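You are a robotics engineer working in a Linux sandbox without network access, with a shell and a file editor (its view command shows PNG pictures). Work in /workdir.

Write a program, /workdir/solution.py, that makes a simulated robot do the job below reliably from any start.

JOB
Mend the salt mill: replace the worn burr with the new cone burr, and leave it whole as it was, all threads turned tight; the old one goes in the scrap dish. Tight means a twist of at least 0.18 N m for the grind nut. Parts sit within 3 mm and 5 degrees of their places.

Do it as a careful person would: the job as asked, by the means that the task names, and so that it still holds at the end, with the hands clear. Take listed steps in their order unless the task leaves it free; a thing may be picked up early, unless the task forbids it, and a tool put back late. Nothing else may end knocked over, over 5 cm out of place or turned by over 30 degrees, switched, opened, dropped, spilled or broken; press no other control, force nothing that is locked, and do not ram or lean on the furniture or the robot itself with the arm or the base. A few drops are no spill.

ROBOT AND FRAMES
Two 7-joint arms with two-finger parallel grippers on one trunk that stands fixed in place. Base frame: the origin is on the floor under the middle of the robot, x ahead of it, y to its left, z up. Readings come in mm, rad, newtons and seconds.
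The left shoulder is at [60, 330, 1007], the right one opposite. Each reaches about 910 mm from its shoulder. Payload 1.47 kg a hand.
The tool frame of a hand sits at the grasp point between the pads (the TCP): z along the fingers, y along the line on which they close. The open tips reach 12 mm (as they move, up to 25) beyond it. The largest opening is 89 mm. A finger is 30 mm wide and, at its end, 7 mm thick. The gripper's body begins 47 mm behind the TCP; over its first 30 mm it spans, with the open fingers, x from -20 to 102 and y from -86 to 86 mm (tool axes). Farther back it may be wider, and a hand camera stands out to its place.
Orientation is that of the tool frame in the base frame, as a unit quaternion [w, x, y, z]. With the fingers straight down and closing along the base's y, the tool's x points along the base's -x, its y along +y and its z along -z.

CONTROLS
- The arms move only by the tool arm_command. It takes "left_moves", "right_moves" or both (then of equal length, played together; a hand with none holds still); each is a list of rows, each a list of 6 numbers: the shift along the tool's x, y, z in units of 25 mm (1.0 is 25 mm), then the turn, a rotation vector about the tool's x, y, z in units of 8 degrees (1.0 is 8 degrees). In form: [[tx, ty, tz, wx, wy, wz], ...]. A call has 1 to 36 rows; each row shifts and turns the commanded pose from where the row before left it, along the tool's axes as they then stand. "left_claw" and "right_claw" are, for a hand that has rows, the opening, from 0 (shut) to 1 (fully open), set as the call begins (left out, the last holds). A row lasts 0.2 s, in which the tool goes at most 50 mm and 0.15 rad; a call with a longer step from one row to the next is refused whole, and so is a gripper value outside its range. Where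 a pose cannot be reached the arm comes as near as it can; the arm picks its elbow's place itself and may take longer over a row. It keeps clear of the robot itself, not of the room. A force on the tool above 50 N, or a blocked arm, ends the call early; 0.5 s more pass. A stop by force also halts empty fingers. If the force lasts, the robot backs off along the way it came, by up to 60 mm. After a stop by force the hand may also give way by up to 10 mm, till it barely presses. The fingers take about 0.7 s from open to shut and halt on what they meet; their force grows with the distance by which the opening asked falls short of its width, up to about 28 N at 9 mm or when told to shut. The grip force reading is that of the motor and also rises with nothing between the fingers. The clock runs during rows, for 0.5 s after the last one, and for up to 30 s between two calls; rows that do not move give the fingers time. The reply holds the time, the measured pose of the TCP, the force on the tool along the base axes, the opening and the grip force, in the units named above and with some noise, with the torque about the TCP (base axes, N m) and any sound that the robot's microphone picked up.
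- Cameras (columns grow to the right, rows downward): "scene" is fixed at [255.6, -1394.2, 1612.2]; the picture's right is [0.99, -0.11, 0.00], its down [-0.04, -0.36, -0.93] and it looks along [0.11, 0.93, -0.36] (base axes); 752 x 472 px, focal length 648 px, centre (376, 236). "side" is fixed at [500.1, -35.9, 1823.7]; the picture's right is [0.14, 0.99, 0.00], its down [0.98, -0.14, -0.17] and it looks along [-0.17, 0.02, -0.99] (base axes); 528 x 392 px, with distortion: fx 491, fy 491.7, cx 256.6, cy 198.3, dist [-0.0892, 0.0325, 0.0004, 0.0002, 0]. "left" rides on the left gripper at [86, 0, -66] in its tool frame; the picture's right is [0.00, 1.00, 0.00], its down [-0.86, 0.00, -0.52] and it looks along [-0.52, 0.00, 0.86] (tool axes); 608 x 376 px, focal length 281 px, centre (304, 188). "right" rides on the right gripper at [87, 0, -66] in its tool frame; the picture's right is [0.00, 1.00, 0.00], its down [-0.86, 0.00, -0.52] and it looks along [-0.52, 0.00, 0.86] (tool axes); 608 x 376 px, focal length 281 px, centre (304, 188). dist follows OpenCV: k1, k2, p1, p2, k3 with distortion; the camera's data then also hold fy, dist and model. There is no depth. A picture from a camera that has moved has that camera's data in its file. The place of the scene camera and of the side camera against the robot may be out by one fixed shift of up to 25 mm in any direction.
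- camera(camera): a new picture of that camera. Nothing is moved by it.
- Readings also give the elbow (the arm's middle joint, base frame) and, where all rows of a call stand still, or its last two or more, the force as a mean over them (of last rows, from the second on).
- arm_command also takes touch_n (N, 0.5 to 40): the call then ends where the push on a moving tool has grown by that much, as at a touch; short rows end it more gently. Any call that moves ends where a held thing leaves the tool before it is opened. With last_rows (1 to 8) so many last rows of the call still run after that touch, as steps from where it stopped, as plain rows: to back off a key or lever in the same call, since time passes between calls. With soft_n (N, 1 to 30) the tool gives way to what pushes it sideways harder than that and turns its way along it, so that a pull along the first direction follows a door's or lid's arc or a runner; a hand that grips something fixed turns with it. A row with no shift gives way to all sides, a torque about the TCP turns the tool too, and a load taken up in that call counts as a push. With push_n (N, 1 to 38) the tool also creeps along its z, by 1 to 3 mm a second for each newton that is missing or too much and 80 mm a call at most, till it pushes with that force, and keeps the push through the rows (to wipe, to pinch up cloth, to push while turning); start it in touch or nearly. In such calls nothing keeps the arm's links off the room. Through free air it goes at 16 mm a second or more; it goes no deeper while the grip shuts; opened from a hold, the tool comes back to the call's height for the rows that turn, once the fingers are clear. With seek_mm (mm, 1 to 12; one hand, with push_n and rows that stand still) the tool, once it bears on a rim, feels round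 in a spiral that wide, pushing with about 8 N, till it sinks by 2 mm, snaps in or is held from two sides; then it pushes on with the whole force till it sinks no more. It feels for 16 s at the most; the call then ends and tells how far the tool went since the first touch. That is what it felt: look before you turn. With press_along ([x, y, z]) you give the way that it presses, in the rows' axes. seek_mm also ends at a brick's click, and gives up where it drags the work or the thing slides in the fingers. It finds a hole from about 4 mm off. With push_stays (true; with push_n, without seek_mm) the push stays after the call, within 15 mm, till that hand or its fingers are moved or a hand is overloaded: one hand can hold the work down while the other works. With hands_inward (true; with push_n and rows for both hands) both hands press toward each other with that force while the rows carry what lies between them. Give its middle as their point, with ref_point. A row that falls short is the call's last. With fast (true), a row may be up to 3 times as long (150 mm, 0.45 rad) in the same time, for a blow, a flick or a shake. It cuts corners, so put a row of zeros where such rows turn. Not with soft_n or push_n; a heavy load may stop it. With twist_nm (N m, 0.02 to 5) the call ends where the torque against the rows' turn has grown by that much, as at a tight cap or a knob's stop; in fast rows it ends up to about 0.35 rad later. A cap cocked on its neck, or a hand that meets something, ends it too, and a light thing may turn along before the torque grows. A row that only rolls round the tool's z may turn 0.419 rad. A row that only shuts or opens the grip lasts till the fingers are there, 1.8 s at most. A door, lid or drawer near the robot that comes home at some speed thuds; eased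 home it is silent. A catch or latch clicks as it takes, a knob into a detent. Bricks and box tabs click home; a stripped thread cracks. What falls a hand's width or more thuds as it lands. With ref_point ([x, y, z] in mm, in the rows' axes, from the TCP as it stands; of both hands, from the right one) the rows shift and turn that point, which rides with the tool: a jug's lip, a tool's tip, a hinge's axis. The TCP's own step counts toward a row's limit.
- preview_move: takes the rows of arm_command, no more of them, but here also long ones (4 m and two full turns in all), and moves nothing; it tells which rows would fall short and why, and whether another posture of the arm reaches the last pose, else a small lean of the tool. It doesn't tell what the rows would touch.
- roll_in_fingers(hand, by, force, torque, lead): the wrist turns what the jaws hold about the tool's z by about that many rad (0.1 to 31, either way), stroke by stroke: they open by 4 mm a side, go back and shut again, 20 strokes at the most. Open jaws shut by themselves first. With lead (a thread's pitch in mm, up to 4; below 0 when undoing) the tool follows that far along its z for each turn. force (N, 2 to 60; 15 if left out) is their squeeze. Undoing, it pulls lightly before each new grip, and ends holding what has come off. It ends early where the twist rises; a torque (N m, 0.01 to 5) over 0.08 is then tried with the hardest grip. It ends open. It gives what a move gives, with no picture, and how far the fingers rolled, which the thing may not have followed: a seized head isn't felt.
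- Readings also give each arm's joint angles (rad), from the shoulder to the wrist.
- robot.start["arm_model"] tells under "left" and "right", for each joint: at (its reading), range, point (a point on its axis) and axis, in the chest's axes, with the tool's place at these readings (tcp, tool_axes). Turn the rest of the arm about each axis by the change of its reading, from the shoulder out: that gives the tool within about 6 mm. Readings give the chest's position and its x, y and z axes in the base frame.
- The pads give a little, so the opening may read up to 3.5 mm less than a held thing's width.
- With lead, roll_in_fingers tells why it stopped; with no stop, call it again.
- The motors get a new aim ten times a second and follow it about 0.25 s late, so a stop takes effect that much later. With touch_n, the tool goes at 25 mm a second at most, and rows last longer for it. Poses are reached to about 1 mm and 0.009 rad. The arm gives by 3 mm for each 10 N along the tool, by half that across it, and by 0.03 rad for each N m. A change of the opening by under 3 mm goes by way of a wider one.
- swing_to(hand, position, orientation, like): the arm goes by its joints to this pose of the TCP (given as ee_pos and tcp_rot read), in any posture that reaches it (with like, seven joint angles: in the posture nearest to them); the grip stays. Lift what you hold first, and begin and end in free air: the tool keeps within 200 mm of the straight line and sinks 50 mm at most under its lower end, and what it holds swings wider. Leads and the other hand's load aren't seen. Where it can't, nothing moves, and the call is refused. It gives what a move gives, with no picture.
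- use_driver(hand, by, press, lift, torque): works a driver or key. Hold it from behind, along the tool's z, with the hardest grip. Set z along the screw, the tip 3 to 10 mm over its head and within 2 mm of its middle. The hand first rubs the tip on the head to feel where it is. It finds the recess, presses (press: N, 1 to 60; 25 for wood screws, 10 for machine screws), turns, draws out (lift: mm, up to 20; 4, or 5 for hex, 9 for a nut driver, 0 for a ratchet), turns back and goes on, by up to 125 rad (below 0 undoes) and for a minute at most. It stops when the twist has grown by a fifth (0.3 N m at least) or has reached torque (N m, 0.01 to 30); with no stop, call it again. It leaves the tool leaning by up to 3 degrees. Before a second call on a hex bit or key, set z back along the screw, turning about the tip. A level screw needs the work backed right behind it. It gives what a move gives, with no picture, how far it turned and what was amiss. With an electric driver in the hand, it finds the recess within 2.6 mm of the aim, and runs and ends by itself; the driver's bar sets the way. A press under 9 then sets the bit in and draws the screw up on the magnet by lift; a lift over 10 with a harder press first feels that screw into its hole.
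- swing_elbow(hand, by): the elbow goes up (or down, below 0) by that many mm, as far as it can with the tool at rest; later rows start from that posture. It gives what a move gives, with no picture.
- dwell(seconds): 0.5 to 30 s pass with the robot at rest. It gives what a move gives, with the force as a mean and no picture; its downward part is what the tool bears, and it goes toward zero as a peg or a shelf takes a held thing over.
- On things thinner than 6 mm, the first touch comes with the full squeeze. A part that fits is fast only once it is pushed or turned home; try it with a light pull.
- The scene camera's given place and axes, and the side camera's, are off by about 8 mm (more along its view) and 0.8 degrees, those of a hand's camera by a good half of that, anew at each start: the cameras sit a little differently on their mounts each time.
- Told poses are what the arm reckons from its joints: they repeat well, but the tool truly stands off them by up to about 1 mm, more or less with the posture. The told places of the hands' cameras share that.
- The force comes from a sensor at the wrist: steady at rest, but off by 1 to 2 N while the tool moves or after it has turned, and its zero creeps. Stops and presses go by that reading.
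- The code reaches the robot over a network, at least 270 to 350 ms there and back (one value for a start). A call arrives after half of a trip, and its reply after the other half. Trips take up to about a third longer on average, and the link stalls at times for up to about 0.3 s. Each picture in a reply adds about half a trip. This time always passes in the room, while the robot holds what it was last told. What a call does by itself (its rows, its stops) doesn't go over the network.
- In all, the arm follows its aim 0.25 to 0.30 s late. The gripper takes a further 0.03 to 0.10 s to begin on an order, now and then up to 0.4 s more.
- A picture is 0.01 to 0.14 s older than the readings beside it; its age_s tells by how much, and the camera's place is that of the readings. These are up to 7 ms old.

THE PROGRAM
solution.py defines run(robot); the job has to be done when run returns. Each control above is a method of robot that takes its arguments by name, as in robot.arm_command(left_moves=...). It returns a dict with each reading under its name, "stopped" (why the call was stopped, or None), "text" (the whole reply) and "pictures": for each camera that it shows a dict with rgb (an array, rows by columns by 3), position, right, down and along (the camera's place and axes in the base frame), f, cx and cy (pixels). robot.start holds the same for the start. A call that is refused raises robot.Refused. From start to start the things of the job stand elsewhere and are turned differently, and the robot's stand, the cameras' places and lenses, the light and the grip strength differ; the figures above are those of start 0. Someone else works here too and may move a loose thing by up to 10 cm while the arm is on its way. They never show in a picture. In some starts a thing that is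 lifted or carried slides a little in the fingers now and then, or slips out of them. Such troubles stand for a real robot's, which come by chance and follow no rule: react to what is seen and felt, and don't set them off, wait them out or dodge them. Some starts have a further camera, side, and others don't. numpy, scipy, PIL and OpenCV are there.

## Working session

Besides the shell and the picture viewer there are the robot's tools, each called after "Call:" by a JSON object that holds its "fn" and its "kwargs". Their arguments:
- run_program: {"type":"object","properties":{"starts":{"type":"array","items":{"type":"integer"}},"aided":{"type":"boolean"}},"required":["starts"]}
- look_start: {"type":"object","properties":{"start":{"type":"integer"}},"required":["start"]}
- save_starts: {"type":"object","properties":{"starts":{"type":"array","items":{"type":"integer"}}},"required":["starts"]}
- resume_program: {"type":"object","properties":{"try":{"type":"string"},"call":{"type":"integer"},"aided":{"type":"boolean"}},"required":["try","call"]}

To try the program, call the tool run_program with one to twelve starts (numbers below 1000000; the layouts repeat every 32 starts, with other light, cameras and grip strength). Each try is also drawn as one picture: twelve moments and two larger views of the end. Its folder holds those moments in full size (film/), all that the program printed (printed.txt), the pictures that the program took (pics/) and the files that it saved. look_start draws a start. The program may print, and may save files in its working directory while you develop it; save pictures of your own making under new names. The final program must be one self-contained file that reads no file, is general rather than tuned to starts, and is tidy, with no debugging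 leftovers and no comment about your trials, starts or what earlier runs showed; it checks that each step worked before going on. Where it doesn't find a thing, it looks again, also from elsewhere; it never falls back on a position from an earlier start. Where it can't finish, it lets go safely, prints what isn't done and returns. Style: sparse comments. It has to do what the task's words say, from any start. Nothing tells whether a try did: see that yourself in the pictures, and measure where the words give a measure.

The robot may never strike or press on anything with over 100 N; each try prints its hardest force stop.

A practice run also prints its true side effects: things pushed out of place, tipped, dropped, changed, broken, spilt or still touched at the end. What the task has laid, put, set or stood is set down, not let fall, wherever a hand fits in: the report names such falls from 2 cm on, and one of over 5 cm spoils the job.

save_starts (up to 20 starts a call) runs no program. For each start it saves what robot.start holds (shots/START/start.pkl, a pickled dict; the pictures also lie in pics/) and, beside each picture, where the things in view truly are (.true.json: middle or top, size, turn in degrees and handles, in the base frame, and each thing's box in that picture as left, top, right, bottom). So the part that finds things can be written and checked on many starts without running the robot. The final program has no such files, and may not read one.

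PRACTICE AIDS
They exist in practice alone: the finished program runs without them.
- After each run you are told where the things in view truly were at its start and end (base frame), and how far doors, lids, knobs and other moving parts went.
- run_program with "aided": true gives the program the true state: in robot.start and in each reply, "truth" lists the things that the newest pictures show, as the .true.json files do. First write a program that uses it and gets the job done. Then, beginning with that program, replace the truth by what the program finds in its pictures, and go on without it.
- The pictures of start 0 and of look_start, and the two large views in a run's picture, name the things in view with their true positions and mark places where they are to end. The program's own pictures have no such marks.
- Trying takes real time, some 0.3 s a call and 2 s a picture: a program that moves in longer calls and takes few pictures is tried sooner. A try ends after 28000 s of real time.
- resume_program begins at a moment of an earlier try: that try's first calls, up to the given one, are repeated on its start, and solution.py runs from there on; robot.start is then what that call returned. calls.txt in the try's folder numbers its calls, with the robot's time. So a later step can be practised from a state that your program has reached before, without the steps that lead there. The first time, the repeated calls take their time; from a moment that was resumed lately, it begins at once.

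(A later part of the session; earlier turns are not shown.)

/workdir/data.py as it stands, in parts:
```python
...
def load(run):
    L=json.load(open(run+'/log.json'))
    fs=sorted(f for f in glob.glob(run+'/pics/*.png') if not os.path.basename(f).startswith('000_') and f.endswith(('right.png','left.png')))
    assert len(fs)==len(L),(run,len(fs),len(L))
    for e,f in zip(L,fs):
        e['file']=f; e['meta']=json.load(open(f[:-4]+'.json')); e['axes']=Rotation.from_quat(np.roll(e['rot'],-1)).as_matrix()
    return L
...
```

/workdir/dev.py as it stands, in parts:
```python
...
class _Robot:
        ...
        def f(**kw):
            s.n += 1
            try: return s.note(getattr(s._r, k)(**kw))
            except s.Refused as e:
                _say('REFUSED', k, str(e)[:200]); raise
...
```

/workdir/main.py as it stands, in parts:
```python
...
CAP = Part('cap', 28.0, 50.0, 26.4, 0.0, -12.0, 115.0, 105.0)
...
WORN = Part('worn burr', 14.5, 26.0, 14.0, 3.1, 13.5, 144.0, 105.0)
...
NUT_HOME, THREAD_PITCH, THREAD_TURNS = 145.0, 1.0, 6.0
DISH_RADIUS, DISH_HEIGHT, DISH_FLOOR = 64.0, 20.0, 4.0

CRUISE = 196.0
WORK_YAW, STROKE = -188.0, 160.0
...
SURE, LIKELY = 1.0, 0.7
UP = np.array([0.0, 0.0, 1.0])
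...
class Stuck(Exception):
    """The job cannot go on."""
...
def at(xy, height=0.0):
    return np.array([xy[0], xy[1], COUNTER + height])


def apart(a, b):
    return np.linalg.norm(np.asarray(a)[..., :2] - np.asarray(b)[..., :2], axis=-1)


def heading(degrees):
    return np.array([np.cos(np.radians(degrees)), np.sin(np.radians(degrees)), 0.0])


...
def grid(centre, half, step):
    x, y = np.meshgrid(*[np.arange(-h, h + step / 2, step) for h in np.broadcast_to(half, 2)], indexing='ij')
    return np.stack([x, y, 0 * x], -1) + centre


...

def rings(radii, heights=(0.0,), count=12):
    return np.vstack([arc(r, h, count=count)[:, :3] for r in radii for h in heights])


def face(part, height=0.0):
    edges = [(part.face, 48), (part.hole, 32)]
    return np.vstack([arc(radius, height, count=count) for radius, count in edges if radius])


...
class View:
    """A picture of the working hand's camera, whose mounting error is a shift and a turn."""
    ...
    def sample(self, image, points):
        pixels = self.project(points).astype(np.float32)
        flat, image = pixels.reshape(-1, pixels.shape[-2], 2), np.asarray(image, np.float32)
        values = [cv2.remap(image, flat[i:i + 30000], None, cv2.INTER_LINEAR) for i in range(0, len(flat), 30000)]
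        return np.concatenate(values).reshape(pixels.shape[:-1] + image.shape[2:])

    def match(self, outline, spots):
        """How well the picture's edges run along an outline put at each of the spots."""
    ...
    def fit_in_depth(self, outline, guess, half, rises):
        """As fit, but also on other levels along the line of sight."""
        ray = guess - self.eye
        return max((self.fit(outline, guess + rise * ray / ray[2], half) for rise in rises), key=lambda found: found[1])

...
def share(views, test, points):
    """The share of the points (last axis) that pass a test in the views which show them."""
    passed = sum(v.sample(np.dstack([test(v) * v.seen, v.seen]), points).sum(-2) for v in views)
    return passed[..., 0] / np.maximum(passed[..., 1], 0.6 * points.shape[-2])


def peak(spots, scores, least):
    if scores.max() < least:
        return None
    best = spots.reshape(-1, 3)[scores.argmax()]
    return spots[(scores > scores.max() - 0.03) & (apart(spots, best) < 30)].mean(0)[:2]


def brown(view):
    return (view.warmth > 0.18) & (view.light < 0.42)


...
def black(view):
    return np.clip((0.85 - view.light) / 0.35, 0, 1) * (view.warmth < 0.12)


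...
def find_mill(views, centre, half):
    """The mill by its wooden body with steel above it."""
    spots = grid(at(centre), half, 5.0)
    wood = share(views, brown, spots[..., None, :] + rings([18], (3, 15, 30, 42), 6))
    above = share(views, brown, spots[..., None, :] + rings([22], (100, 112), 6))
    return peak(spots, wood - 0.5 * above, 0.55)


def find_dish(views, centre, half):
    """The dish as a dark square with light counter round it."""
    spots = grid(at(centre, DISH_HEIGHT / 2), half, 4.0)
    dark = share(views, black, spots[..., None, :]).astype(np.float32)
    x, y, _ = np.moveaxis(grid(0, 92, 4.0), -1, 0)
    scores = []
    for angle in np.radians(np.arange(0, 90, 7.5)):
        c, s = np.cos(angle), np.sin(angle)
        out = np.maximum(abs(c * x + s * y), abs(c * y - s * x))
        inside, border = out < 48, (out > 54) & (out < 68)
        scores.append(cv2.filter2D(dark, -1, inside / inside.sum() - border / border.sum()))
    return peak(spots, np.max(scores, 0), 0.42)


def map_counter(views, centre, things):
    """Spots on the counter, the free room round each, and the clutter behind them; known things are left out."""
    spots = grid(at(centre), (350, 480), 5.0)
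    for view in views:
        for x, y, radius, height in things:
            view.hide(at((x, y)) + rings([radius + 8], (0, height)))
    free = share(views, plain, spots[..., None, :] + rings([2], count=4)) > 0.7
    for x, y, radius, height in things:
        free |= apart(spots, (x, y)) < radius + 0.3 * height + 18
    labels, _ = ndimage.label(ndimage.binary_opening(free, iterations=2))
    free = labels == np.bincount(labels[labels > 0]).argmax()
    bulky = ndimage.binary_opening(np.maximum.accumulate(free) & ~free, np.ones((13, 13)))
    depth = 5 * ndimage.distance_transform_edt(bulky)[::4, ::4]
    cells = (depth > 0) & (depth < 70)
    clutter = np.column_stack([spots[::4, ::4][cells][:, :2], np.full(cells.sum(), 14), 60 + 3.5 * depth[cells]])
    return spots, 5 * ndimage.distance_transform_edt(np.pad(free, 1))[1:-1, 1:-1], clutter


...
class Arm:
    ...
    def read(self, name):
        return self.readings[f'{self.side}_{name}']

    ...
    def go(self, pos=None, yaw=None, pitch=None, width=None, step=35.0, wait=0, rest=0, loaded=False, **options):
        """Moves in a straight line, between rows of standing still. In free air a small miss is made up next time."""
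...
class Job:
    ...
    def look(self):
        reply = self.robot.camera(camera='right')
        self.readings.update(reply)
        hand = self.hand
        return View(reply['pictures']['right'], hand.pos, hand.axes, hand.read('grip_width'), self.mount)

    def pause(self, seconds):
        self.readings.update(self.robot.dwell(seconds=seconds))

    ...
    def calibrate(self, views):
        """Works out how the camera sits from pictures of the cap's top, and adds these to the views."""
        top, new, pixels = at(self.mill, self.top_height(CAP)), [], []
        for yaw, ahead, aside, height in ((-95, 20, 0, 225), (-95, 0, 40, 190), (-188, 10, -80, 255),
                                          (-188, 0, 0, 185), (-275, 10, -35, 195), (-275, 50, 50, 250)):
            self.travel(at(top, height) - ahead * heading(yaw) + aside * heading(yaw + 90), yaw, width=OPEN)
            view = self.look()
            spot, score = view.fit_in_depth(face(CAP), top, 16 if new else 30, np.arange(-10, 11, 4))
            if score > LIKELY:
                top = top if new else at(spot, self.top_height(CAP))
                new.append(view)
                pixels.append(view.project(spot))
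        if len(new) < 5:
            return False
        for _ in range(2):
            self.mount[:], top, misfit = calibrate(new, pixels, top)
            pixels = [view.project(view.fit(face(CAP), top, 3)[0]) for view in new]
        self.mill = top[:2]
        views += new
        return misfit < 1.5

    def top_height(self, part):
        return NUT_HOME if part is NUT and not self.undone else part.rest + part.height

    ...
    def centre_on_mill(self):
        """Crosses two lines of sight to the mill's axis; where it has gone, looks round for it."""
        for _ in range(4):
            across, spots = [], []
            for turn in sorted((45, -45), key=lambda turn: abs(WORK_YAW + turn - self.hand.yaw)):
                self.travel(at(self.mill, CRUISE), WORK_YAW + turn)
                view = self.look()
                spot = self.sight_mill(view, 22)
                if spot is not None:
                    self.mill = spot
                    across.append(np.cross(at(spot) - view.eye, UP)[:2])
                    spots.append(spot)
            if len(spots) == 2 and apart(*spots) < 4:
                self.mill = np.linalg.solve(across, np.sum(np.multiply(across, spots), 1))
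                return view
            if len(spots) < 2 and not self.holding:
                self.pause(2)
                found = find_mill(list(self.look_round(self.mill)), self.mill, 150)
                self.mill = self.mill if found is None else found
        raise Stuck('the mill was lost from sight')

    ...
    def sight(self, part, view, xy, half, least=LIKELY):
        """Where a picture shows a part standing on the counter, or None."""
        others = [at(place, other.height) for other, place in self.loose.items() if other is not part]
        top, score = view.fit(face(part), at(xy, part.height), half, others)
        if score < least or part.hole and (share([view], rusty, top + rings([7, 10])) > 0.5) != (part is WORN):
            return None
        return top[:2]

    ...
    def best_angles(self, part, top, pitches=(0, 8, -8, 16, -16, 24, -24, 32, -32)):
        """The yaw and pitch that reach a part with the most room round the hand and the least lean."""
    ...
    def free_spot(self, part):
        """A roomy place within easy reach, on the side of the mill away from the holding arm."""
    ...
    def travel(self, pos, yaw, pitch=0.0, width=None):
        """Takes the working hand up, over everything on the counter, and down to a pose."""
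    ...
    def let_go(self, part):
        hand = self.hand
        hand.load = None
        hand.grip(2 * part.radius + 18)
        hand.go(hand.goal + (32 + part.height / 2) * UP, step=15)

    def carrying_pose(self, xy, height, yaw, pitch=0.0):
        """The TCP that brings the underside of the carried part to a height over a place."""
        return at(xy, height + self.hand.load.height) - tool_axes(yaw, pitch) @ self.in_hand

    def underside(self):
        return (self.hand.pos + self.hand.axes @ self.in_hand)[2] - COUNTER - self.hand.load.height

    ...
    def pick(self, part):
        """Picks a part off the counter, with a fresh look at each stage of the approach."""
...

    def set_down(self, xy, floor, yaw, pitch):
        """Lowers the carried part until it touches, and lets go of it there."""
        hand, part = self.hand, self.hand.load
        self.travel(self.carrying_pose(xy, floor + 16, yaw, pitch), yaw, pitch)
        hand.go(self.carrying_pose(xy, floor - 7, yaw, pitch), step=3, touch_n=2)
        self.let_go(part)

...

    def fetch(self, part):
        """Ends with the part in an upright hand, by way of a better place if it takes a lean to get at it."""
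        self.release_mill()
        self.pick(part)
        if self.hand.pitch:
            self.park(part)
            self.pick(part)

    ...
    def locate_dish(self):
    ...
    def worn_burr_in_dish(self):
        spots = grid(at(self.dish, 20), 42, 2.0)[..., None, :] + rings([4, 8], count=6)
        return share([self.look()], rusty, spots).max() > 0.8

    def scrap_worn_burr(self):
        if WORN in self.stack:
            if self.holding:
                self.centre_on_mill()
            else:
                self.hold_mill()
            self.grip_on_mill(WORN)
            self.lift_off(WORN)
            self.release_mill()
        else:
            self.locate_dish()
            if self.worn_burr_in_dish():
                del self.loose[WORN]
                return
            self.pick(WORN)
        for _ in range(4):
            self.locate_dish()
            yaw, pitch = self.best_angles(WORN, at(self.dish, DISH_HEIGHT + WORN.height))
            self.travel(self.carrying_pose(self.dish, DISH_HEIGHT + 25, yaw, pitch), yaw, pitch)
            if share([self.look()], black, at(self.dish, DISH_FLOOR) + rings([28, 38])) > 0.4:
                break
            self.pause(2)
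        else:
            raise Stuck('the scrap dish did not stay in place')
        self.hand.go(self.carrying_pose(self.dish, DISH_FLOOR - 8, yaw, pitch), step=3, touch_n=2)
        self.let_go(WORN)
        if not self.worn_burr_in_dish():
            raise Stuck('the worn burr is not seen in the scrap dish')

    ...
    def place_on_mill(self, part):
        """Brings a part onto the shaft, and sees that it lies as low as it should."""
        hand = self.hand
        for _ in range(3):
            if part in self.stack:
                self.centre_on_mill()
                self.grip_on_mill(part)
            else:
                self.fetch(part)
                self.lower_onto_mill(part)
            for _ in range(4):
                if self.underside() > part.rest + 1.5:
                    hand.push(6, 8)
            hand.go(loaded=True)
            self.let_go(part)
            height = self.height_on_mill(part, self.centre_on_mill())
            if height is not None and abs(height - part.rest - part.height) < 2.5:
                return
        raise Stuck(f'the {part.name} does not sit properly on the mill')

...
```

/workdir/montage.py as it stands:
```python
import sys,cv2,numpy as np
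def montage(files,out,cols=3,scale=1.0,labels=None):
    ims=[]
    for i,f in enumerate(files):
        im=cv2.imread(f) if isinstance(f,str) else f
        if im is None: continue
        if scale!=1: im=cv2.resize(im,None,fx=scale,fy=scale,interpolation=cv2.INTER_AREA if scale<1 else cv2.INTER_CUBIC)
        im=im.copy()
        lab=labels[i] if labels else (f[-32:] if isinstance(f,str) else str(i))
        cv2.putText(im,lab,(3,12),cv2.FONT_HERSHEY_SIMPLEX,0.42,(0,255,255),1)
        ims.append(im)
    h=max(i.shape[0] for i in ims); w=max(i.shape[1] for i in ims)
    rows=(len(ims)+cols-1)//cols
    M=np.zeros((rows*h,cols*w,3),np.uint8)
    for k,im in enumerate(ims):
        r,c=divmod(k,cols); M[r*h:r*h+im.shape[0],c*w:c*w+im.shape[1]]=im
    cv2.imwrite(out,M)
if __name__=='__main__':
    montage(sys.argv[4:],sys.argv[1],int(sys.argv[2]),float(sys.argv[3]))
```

```bash
cd /workdir && for s in 14 16 17; do echo "== $s"; cut -c1-200 runs/023_start$s/dev.txt; done; for s in 15 18 19; do echo "== $s"; head -3 runs/023_start$s/dev.txt;  sed -n '/scrap_worn/,$p' runs/023_start$s/dev.txt | cut -c1-230; done
```

```text
== 14
[0] STEP survey call 0
[38] calib True [1.3 5.6 1.5] [-0.4  0.4  0. ] [0.5 1.6]
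[38] survey dish [-286.   17.] burr [-0.7  1.5] clutter 144
[38] STEP remove_cap call 25
[59]   mill [1.1 1.8] tilt 0
[82]   mill [0.8 1. ] tilt 0
[82] held 55.6 -8 [2.0, -0.2, 3.4]
[90] heard pop
[100]   let go cap -0.2 [0.4, -0.3, 0.5]
[103] parked cap [ 610.1 -400.2] [0.1 0.8]
[103] STEP remove_nut call 59
[112]   mill [0.6 1. ] tilt 0
[220]   loose True 6.2
[232]   let go grind nut 0.0 [0.3, 0.1, -0.1]
[235] parked grind nut [ 640.4 -489.4] [0.4 1.6]
[235] STEP scrap_worn_burr call 118
[243]   mill [0.5 0.8] tilt 0
[267]   dish [-298.   13.]
[267]   angles worn burr [-188.9    0. ]
[275]   let go worn burr -5.3 [-0.3, 0.2, -0.5]
[275] MOVED worn burr [310.0, -22.0, 898.0] [8198.0, -7802.0, -59987.0] tilt 0
[275] heard crash
[286] END {'salt mill': ([607.0, -245.0, 962.0], -121.0, 0), 'mill cap': ([610.0, -401.0, 915.0], -121.0, 0), 'worn burr': ([8198.0, -7802.0, -59987.0], -109.0, 0)}
== 16
[0] STEP survey call 0
[38] calib True [  1.    1.7 -10.3] [ 0.  -0.3  0.5] [0.3 0.9]
[38] survey dish [ 181.5 -457. ] burr [0.4 1.3] clutter 117
[38] STEP remove_cap call 25
[57]   mill [0.5 0.6] tilt 0
[80]   mill [0.2 1. ] tilt 0
[80] held 55.2 -8 [-0.1, 0.0, -0.2]
[87] heard pop
[98]   let go cap -0.3 [0.3, -0.1, 0.3]
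[101] parked cap [ 610.7 -370.3] [0.7 0.7]
[101] STEP remove_nut call 59
[108]   mill [0.4 1.3] tilt 0
[215]   loose True 6.2
[226]   let go grind nut -0.5 [0.0, 0.3, 0.4]
[229] parked grind nut [ 550.  -449.8] [0.  0.2]
[229] STEP scrap_worn_burr call 118
[237]   mill [0.3 1.2] tilt 0
[271]   dish [ -15.3 -371. ]
[271]   angles worn burr [-203.3    0. ]
[276]   short right [ 584.7 -359.9  974.1] [ 586.6 -360.1  985.3] -203 0 [-0.065, 0.169, 0.009, 1.784, -0.007, 1.173, 0.354]
[278]   let go worn burr 56.2 [0.5, 0.3, 0.9]
[278] MOVED worn burr [585.0, -361.0, 952.0] [552.0, -348.0, 903.0] tilt 180
[280] STEP <lambda> call 149
[286]   find new burr [0.8 1.2]
[286]   angles new burr [-41.1   0. ]
[298] picked new burr in_hand [-0.4 -0.3 13.5] true [ 0.2 -1.2 13.5]
[308]   mill [0.1 1. ] tilt 0
[308]   grip new burr in_hand [-0.4 -0.3 13.5] true [ 0.3  0.9 13.6]
[312] SLID cone burr [-0.9 -0.9 26.5] [-0.5  1.5 26.3] tilt 1 tcp [631.6, -218.8, 1076.3]
[322]   push 5 from 105.2 to 105.1 [-1.3, -0.6, 5.2] true off [0. 0.]
[323]   let go new burr 105.3 [0.1, -0.2, 0.4]
[332]   mill [0.1 1.1] tilt 0
[332]   height new burr 133.25 [ 631. -219. 1021.]
[332] STEP <lambda> call 181
[337]   find grind nut [0.6 0.5]
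[337]   angles grind nut [-113.7    0. ]
[351] picked grind nut in_hand [ 0.3 -0.2 13.6] true [ 0.5 -0.9 13.6]
[351] heard thud, thud
[351] STOP stopped in row 7 (right hand): the held thing left the tool; the commanded pose is now the measured one
[354] MOVED grind nut [396.0, -358.0, 36.0] [383.0, -350.0, 7.0] tilt 180
[358] RECOVER ['new burr'] {'cap': array([ 610.7, -370.3]), 'grind nut': array([ 549.5, -450.8])}
[418] END {'salt mill': ([631.0, -219.0, 962.0], -159.0, 0), 'mill cap': ([610.0, -371.0, 915.0], -160.0, 0), 'worn burr': ([552.0, -348.0, 903.0], -44.0, 180)}
== 17
[0] STEP survey call 0
[37] calib False [0. 0. 0.] [0. 0. 0.] [-13.   2.]
[79] calib False [0. 0. 0.] [0. 0. 0.] [-15.   0.]
[121] calib False [0. 0. 0.] [0. 0. 0.] [-14.   2.]
[130] END {'salt mill': ([609.0, -82.0, 962.0], -136.0, 0), 'mill cap': ([609.0, -82.0, 1020.0], -136.0, 0)}
== 15
[0] STEP survey call 0
[40] calib True [ 2.  -1.   6.2] [-0.3 -0.6  0.3] [ 0.4 -0.3]
[40] survey dish [ 229.6 -712.9] burr [ 1.3 -0. ] clutter 254
[241] STEP scrap_worn_burr call 118
[250]   mill [0.2 0.1] tilt 0
[278]   dish [ 248.4 -710.1]
[278]   angles worn burr [-186.9  -16. ]
[281] SLID worn burr [-0.3 -0.3 26.1] [ 0.6 -0.1 12.8] tilt 29 tcp [755.4, -546.6, 1007.0]
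[281] STOP stopped in row 5 (right hand): the arm was blocked; the commanded pose is now the measured one
[283]   angles worn burr [-191.6  -16. ]
[285] SLID worn burr [ 0.6 -0.1 12.8] [-1.7 -0.3  9.7] tilt 25 tcp [496.9, -418.0, 1083.8]
[293]   let go worn burr -7.2 [0.0, -0.2, -0.5]
[293] MOVED worn burr [499.0, -420.0, 911.0] [510.0, -421.0, 903.0] tilt 0
[296] parked worn burr [ 509.2 -421. ] [-0.8  0. ]
[304] END {'salt mill': ([518.0, -112.0, 962.0], -59.0, 0), 'mill cap': ([520.0, -270.0, 915.0], -58.0, 0), 'worn burr': ([510.0, -421.0, 903.0], -57.0, 0)}
== 18
[0] STEP survey call 0
[39] calib True [0.5 4.  6.6] [-0.1  0.6 -0.3] [0.  0.6]
[39] survey dish [ 218.  -448.2] burr [0.1 0.6] clutter 129
[235] STEP scrap_worn_burr call 117
[244]   mill [0.  0.1] tilt 0
[299]   let go worn burr -0.1 [-0.1, 0.0, 0.5]
[302] parked worn burr [ 500.  -330.6] [0.  0.4]
[310] END {'salt mill': ([499.0, -77.0, 962.0], -121.0, 0), 'mill cap': ([510.0, -229.0, 915.0], -121.0, 0), 'worn burr': ([500.0, -331.0, 903.0], -120.0, 0)}
== 19
[0] STEP survey call 0
[38] calib True [ 4.8  4.4 -0.6] [ 0.  -0.5 -0.4] [ 0.3 -0.5]
[38] survey dish [ 259.  -705.1] burr [ 0.1 -0.7] clutter 171
[236] STEP scrap_worn_burr call 119
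[245]   mill [ 0.3 -0.2] tilt 0
[273]   dish [ 267.6 -508.9]
[273]   angles worn burr [-172.2  -24. ]
[286]   dish [ 260.1 -690.9]
[286]   angles worn burr [-185.2  -32. ]
[292]   short right [ 833.6 -542.   972.2] [ 833.9 -542.4  978.7] -185 -32 [-0.307, 0.869, 0.031, 0.948, 0.12, 0.775, -0.264]
[293]   let go worn burr 51.5 [-0.1, -0.5, 0.3]
[293] MOVED worn burr [847.0, -543.0, 956.0] [853.0, -543.0, 910.0] tilt 0
[299] STOP stopped in row 3 (right hand): the arm was blocked (hand on something outside); the commanded pose is now the measured one
[308] STOP stopped in row 7 (right hand): the arm was blocked (hand on something outside); the commanded pose is now the measured one
[311] END {'salt mill': ([576.0, -22.0, 962.0], -99.0, 0), 'mill cap': ([610.0, -180.0, 915.0], -98.0, 0), 'worn burr': ([853.0, -543.0, 910.0], -127.0, 0)}
```

```bash
cd /workdir && cat > tl.py <<'E'
from main import *; import data, pickle, time, cv2
from montage import montage
np.set_printoptions(precision=2,suppress=True,linewidth=200)
def view(e,m=None): return View(data.pic(e),np.array(e['pos']),e['axes'],e['width'],np.array(e['mount']) if m is None else m)
def tr(e,n): return np.array(e['truth'][n]['centre'],float)
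def final_mount(L): return np.array(L[-1]['mount'])
E
python - <<'E'
from tl import *
L=data.load('runs/023_start17'); ims=[cv2.imread(e['file']) for e in L[:9]]; labs=[]
for e in L[:9]:
    v=view(e); c=tr(e,'mill cap')+25*UP
    p,s=v.fit_in_depth(face(CAP),c,16,np.arange(-10,11,4)); labs.append(f"{(p-c).round()} {s:.2f}")
L=data.load('runs/023_start18'); m=final_mount(L); V=[view(e,m) for e in L[:9]]
sp=grid(at((620,-100),10),(300,460),4.0)
for vs in (V[:3],V[3:],V):
    d=share(vs,black,sp[...,None,:]); ims.append(cv2.resize(np.dstack([d*255]*3).astype(np.uint8),None,fx=2.4,fy=2.4)); labs.append(str(find_dish(vs,(620,-100),(300,460))))
montage(ims,'v/m.png',3,1.0,labs)
E
```

```text
(no output)
```

View /workdir/v/m.png

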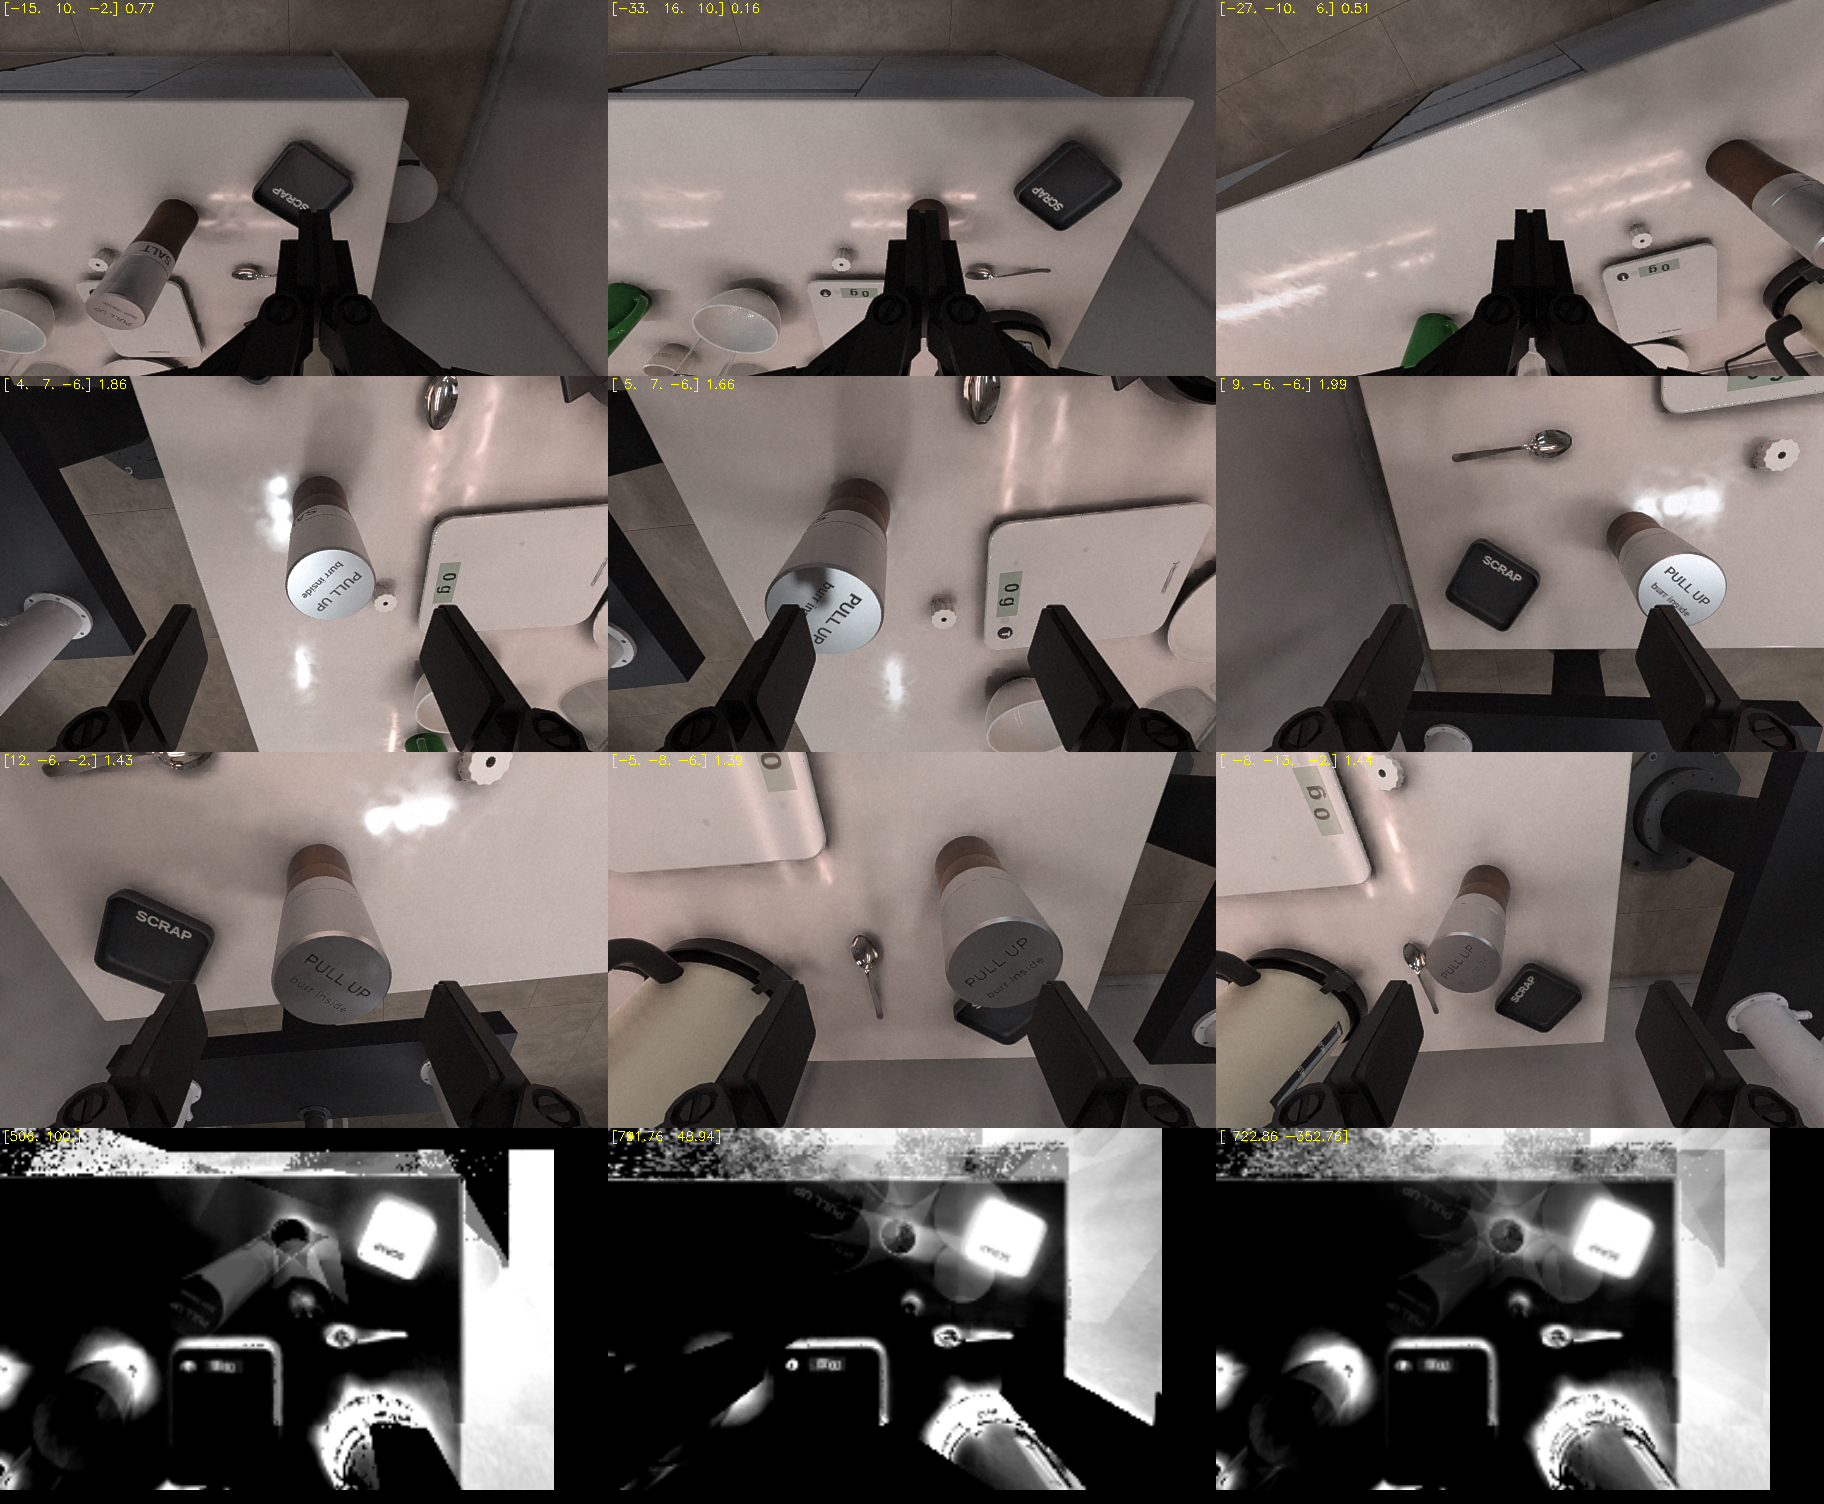

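```bash
cd /workdir && cat > t8.py <<'E'
from tl import *
def square(angle,half=50,h=20,n=12,ext=34):
    out=[]
    for k in range(4):
        nrm,t=heading(angle+90*k),heading(angle+90*k+90)
        out.append(np.hstack([half*nrm+np.linspace(-ext,ext,n)[:,None]*t+h*UP,np.tile(t,(n,1))]))
    return np.vstack(out)
if __name__=='__main__':
    import t3
    Hs=np.arange(42,54,0.5); Z=np.arange(0,24,1.0); S=[]
    for r in data.RUNS:
        for e in data.load(r):
            if e['cam']=='right' and e['tag'] in('far_dish','survey') and 'scrap dish' in e['truth']:
                v=view(e,t3.M[r]); o=e['truth']['scrap dish']; c=at(o['centre'])
                if v.sample(v.seen,c+rings([50])).mean()<.8: continue
                S.append([v.match(square(o['yaw'],h,0),c+Z[:,None]*UP) for h in Hs])
    S=np.array(S); m=S.mean(0); pk=(m==ndimage.maximum_filter(m,(3,5)))
    print(len(S),[(Hs[i],Z[j],round(m[i,j],2),round(S[:,i,j].min(),2)) for i,j in sorted(zip(*np.nonzero(pk)),key=lambda t:-m[t])][:6])
E
python t8.py; grep -n "" runs/023_start16/calls.txt | sed -n '186,198p' | cut -c1-200; ls runs/023_start16/film | head -20
```

```text
36 [(np.float64(50.5), np.float64(18.0), np.float64(1.21), np.float64(0.52)), (np.float64(48.0), np.float64(21.0), np.float64(1.13), np.float64(0.45)), (np.float64(48.5), np.float64(4.0), np.float64(1.03), np.float64(0.37)), (np.float64(43.0), np.float64(10.0), np.float64(0.92), np.float64(0.28)), (np.float64(53.5), np.float64(13.0), np.float64(0.85), np.float64(0.17)), (np.float64(52.5), np.float64(0.0), np.float64(0.68), np.float64(0.06))]
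186:186 341.5 s arm_command
187:187 343.5 s arm_command
188:188 343.8 s camera
189:189 345.7 s arm_command
190:190 346.9 s arm_command
191:191 348.1 s arm_command
192:192 349.4 s arm_command
193:193 349.7 s camera
194:194 351.3 s arm_command
195:195 351.6 s camera
196:196 354.3 s arm_command
197:197 355.3 s arm_command
198:198 358.1 s dwell
00_0s.png
01_25s.png
02_50s.png
03_77s.png
04_99s.png
05_125s.png
06_150s.png
07_190s.png
08_237s.png
09_297s.png
10_349s.png
11_418s.png
```

```bash
cd /workdir && cat > t9.py <<'E'
from tl import *; import t3
from t8 import square
def black(view): return np.clip((0.72 - view.light) / 0.2, 0, 1) * (view.warmth < 0.12)
def cands(views,centre,half):
    spots = grid(at(centre, DISH_HEIGHT / 2), half, 4.0)
    dark = share(views, black, spots[..., None, :]).astype(np.float32)
    reach=np.linalg.norm(grid(0,92,4.0),axis=-1); inside,border=reach<48,(reach>72)&(reach<90)
    sc=cv2.filter2D(dark,-1,inside/inside.sum()-border/border.sum())
    tops=(sc==ndimage.maximum_filter(sc,21))&(sc>0.25); out=[]
    for i in np.argsort(-sc[tops])[:4]:
        c=at(spots[tops][i]); F=[]
        for v in views:
            if v.sample(v.seen,c+rings([50])).mean()<.6: continue
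            g=grid(c,12,1.5).reshape(-1,3)
            F.append(max((lambda s:(s.max(),g[s.argmax()]))(v.match(np.vstack([square(a,50.5,18,8),square(a,48,21,8)]),g)) for a in np.arange(0,90,3)) if 0 else max(((lambda s:(s.max(),g[s.argmax()]))(v.match(np.vstack([square(a,50.5,18,8),square(a,48,21,8)]),g)) for a in np.arange(0,90,3)),key=lambda t:t[0]))
        F.sort(key=lambda t:-t[0])
        out.append((sc[tops][i],[f[0] for f in F],F[0][1] if F else c))
    return out
def show(name,V,d,centre,half):
    t=time.time(); C=cands(V,centre,half)
    print(name,' | '.join(f"{'*%.0f '%apart(p,d) if apart(p,d)<25 else ''}{s:.2f} {np.round(F[:3],2)}" for s,F,p in C),round(time.time()-t,1),flush=True)
for s in (14,15,16,18,19):
    L=data.load(f'runs/023_start{s}'); m=final_mount(L); show(s,[view(e,m) for e in L[:9]],tr(L[8],'scrap dish'),(620,-100),(300,460))
for r in data.RUNS:
    es=data.pick(r,'survey'); d=tr(es[-1],'scrap dish'); show(r[-7:],[view(e,t3.M[r]) for e in es],d,(620,-100),(300,460))
    show('   far',[view(e,t3.M[r]) for e in data.pick(r,'far_dish')],d,d,200)
E
python t9.py
```

```text
14 *4 0.82 [1.46 1.42 1.3 ] | 0.75 [0.38] | 0.58 [0.27 0.25] | 0.46 [0.64 0.48 0.46] 1.4
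15 0.92 [0.51 0.43] | *2 0.86 [1.47 1.45 1.42] | 0.60 [0.49] | 0.50 [0.53 0.46 0.43] 1.1
16 *2 0.82 [1.7  1.53 1.47] | 0.61 [0.45] | 0.60 [0.67] | 0.37 [0.33] 0.8
18 *2 0.84 [1.44 1.42 1.39] | 0.60 [0.41 0.36 0.31] | 0.59 [0.47 0.42] | 0.43 [0.41] 1.0
19 0.94 [0.38] | *0 0.79 [1.6  1.51 1.33] | 0.68 [0.42 0.41] | 0.63 [0.58] 0.9
_start1 *15 0.93 [1.39 1.27] | 0.73 [0.58 0.51] | 0.62 [0.05] | 0.54 [0.48 0.3 ] 0.6
   far *1 0.94 [1.16] | 0.85 [] | 0.85 [] | 0.65 [0.39] 0.2
_start0 *1 0.92 [1.37 1.36 1.27] | 0.87 [0.52 0.46] | 0.57 [0.37] | 0.52 [0.24] 0.6
   far *1 0.93 [1.22] | 0.86 [] | 0.66 [0.6] | 0.41 [0.36] 0.3
_start2 *0 0.92 [1.38 1.27] | 0.54 [0.49 0.24] | 0.50 [0.55 0.48 0.45] | 0.50 [0.35 0.28] 1.1
   far *1 0.94 [1.2] | 0.72 [] | 0.72 [] | 0.69 [0.38] 0.2
_start4 *2 0.92 [1.43 1.39] | 0.81 [0.29] | 0.66 [0.45 0.44] | 0.60 [0.53] 0.5
   far *5 0.78 [0.66] | 0.73 [] | 0.70 [0.38] | 0.59 [0.21] 0.2
_start5 *4 0.92 [1.43 1.22] | 0.61 [0.45 0.32 0.31] | 0.59 [0.45 0.4  0.38] | 0.52 [0.53 0.29] 0.8
   far *0 0.95 [1.18] | 0.87 [] | 0.53 [0.34] | 0.49 [0.44] 0.2
_start7 *2 0.91 [1.47 1.26] | 0.63 [0.51 0.46 0.41] | 0.53 [0.42] | 0.51 [0.25] 0.6
   far 0.90 [] | *0 0.89 [1.23] | 0.57 [] | 0.48 [0.43] 0.2
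_start8 *1 0.92 [1.28 1.23] | 0.62 [0.45 0.44 0.4 ] | 0.60 [0.55 0.42] | 0.38 [0.34] 0.8
   far *1 0.92 [1.17] | 0.86 [] | 0.67 [] | 0.56 [0.37] 0.2
_start9 *2 0.81 [1.5  1.36] | 0.61 [0.22] | 0.57 [0.49 0.4  0.32] | 0.57 [0.67 0.39] 0.7
   far *1 0.93 [1.] | 0.88 [] | 0.58 [0.29] | 0.53 [0.41] 0.3
start10 *3 0.91 [1.51 1.45] | 0.58 [0.4] | 0.57 [0.71 0.38] | 0.47 [0.4  0.38] 0.6
   far *1 0.94 [1.23] | 0.86 [] | 0.57 [0.25] | 0.47 [0.39] 0.3
start11 *2 0.82 [1.42 1.31 1.31] | 0.62 [0.45 0.35 0.33] | 0.62 [0.61 0.44] | 0.61 [0.44 0.41 0.34] 1.2
   far 0.86 [] | *0 0.85 [1.12] | 0.65 [0.37] | 0.47 [0.32] 0.3
start12 *1 0.80 [1.55 1.46 0.91] | 0.62 [0.53 0.46] | 0.50 [0.08] | 0.49 [0.51 0.46] 0.7
   far *0 0.92 [1.15] | 0.73 [] | 0.53 [0.43] | 0.45 [0.42] 0.3
start13 0.86 [0.41] | *2 0.85 [1.41] | 0.58 [0.5  0.48] | 0.53 [0.51] 0.5
   far *0 0.87 [1.11] | 0.71 [] | 0.62 [0.42] 0.2
```

```bash
cd /workdir && cat > ed.py <<'E'
def sub(*pairs, file='main.py'):
    s=open(file).read()
    for a,b in zip(pairs[::2],pairs[1::2]):
        assert s.count(a)==1,(s.count(a),a)
        s=s.replace(a,b)
    open(file,'w').write(s)
def between(a,b,new,file='main.py'):
    s=open(file).read(); assert s.count(a)==1,(s.count(a),a); i=s.index(a); j=s.index(b,i+1)
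    open(file,'w').write(s[:i]+new+s[j:])
E
python - <<'E'
from ed import *
between('def find_dish(','def map_counter(','''def find_dish(views, centre, half):
    """The dish: a dark patch with light counter round it and a square rim."""
    spots = grid(at(centre, DISH_HEIGHT / 2), half, 4.0)
    reach = np.linalg.norm(grid(0, 92, 4.0), axis=-1)
    inside, border = reach < 48, (reach > 72) & (reach < 90)
    dark = share(views, black, spots[..., None, :]).astype(np.float32)
    scores = cv2.filter2D(dark, -1, inside / inside.sum() - border / border.sum())
    peaks = (scores == ndimage.maximum_filter(scores, 21)) & (scores > 0.3)
    rims = [np.vstack([square(*edge, yaw) for edge in DISH_EDGES]) for yaw in range(0, 90, 3)]
    for patch in spots[peaks][np.argsort(-scores[peaks])[:6]]:
        near = grid(at(patch), 12, 1.5).reshape(-1, 3)
        matches = [view.match(rim, near) for view in views for rim in rims]
        if np.max(matches) > 0.92:
            return near[np.max(matches, 0).argmax(), :2]
    return None


''')
between('def peak(','def brown(','')
sub('''    return peak(spots, wood - 0.5 * above, 0.55)
''','''    scores = wood - 0.5 * above
    if scores.max() < 0.55:
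        return None
    best = spots.reshape(-1, 3)[scores.argmax()]
    return spots[(scores > scores.max() - 0.03) & (apart(spots, best) < 30)].mean(0)[:2]
''',
'np.clip((0.85 - view.light) / 0.35, 0, 1)','np.clip((0.72 - view.light) / 0.2, 0, 1)',
'''def rings(''','''def square(half, height, yaw):
    """Points on the straight sides of a level square, each with its tangent."""
    sides = [(heading(yaw + turn), heading(yaw + turn + 90)) for turn in range(0, 360, 90)]
    return np.array([[*half * (out + offset * along) + height * UP, *along]
                     for out, along in sides for offset in np.linspace(-0.68, 0.68, 8)])


def rings(''',
'''DISH_RADIUS, DISH_HEIGHT, DISH_FLOOR = 64.0, 20.0, 4.0
''','''DISH_RADIUS, DISH_HEIGHT, DISH_FLOOR = 64.0, 20.0, 4.0
DISH_EDGES = ((50.5, 18.0), (48.0, 21.0))
''',
'''top, 16 if new else 30, np.arange(-10, 11, 4))
            if score > LIKELY:
                top = top if new else at(spot, self.top_height(CAP))
''','''top, 36, np.arange(-12, 13, 4))
            if score > SURE:
''',
'''(-95, 0, 40, 190), (-188, 10, -80, 255),
                                          (-188, 0, 0, 185), (-275, 10, -35, 195), (-275, 50, 50, 250)):''',
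'''(-95, -10, 45, 190), (-188, -20, -80, 255),
                                          (-188, 0, 0, 185), (-275, -10, -45, 195), (-275, 40, 40, 250)):''',
'''        if len(new) < 5:
            return False
''','''        if len(new) < 4:
            return False
''')
between('    def set_down(','    def fetch(','''    def set_down(self, xy, floor):
        """Lowers the carried part and lets go of it, if it touches where the floor should be."""
        hand = self.hand
        touched = hand.go(self.carrying_pose(xy, floor + 14, hand.yaw, hand.pitch), step=5, touch_n=4)['stopped']
        if not touched:
            touched = hand.go(self.carrying_pose(xy, floor - 9, hand.yaw, hand.pitch), step=3, touch_n=2)['stopped']
        if not touched or self.underside() > floor + 10:
            hand.go(hand.goal + 30 * UP, step=10)
            return False
        self.let_go(hand.load)
        return True

    def park(self, part):
        pitch = self.hand.pitch
        for _ in range(4):
            xy = self.free_spot(part)
            yaw = self.best_angles(part, at(xy, part.height), [pitch])[0] if pitch else WORK_YAW
            self.travel(self.carrying_pose(xy, 56, yaw, pitch), yaw, pitch)
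            if self.set_down(xy, 0.0):
                spot = self.sight(part, self.look(), xy, 12)
                self.loose[part] = xy if spot is None else spot
                return
            self.room = np.minimum(self.room, apart(self.spots, xy) - 40)
        raise Stuck(f'the {part.name} could not be set down')

''')
between('''        for _ in range(4):
            self.locate_dish()''','''        if not self.worn_burr_in_dish():
            raise''','''        for _ in range(4):
            self.locate_dish()
            yaw, pitch = self.best_angles(WORN, at(self.dish, DISH_HEIGHT + WORN.height))
            self.travel(self.carrying_pose(self.dish, DISH_HEIGHT + 25, yaw, pitch), yaw, pitch)
            below = at(self.dish, DISH_FLOOR) + rings([30, 38])
            if share([self.look()], black, below) > 0.4 and self.set_down(self.dish, DISH_FLOOR):
                break
            self.pause(2)
        else:
            raise Stuck('the worn burr could not be set down in the scrap dish')
''')
sub("abs(height - part.rest - part.height) < 2.5","abs(height - part.rest - part.height) < 4.5")
E
cat > t10.py <<'E'
from tl import *
for s in (14,15,16,17,18,19):
    L=data.load(f'runs/023_start{s}'); m=final_mount(L); t=time.time()
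    d=find_dish([view(e,m) for e in L[:9]],(620,-100),(300,460)); print(s,d-tr(L[8],'scrap dish')[:2],round(time.time()-t,1))
E
python t10.py; cat main.py dev.py > solution.py
```

```text
14 [-1.5  3.5] 1.2
15 [ 1.5 -1. ] 1.8
16 [1.5 1. ] 1.1
17 [-15.    3.5] 1.1
18 [0.  1.5] 1.2
19 [0. 0.] 2.1
```

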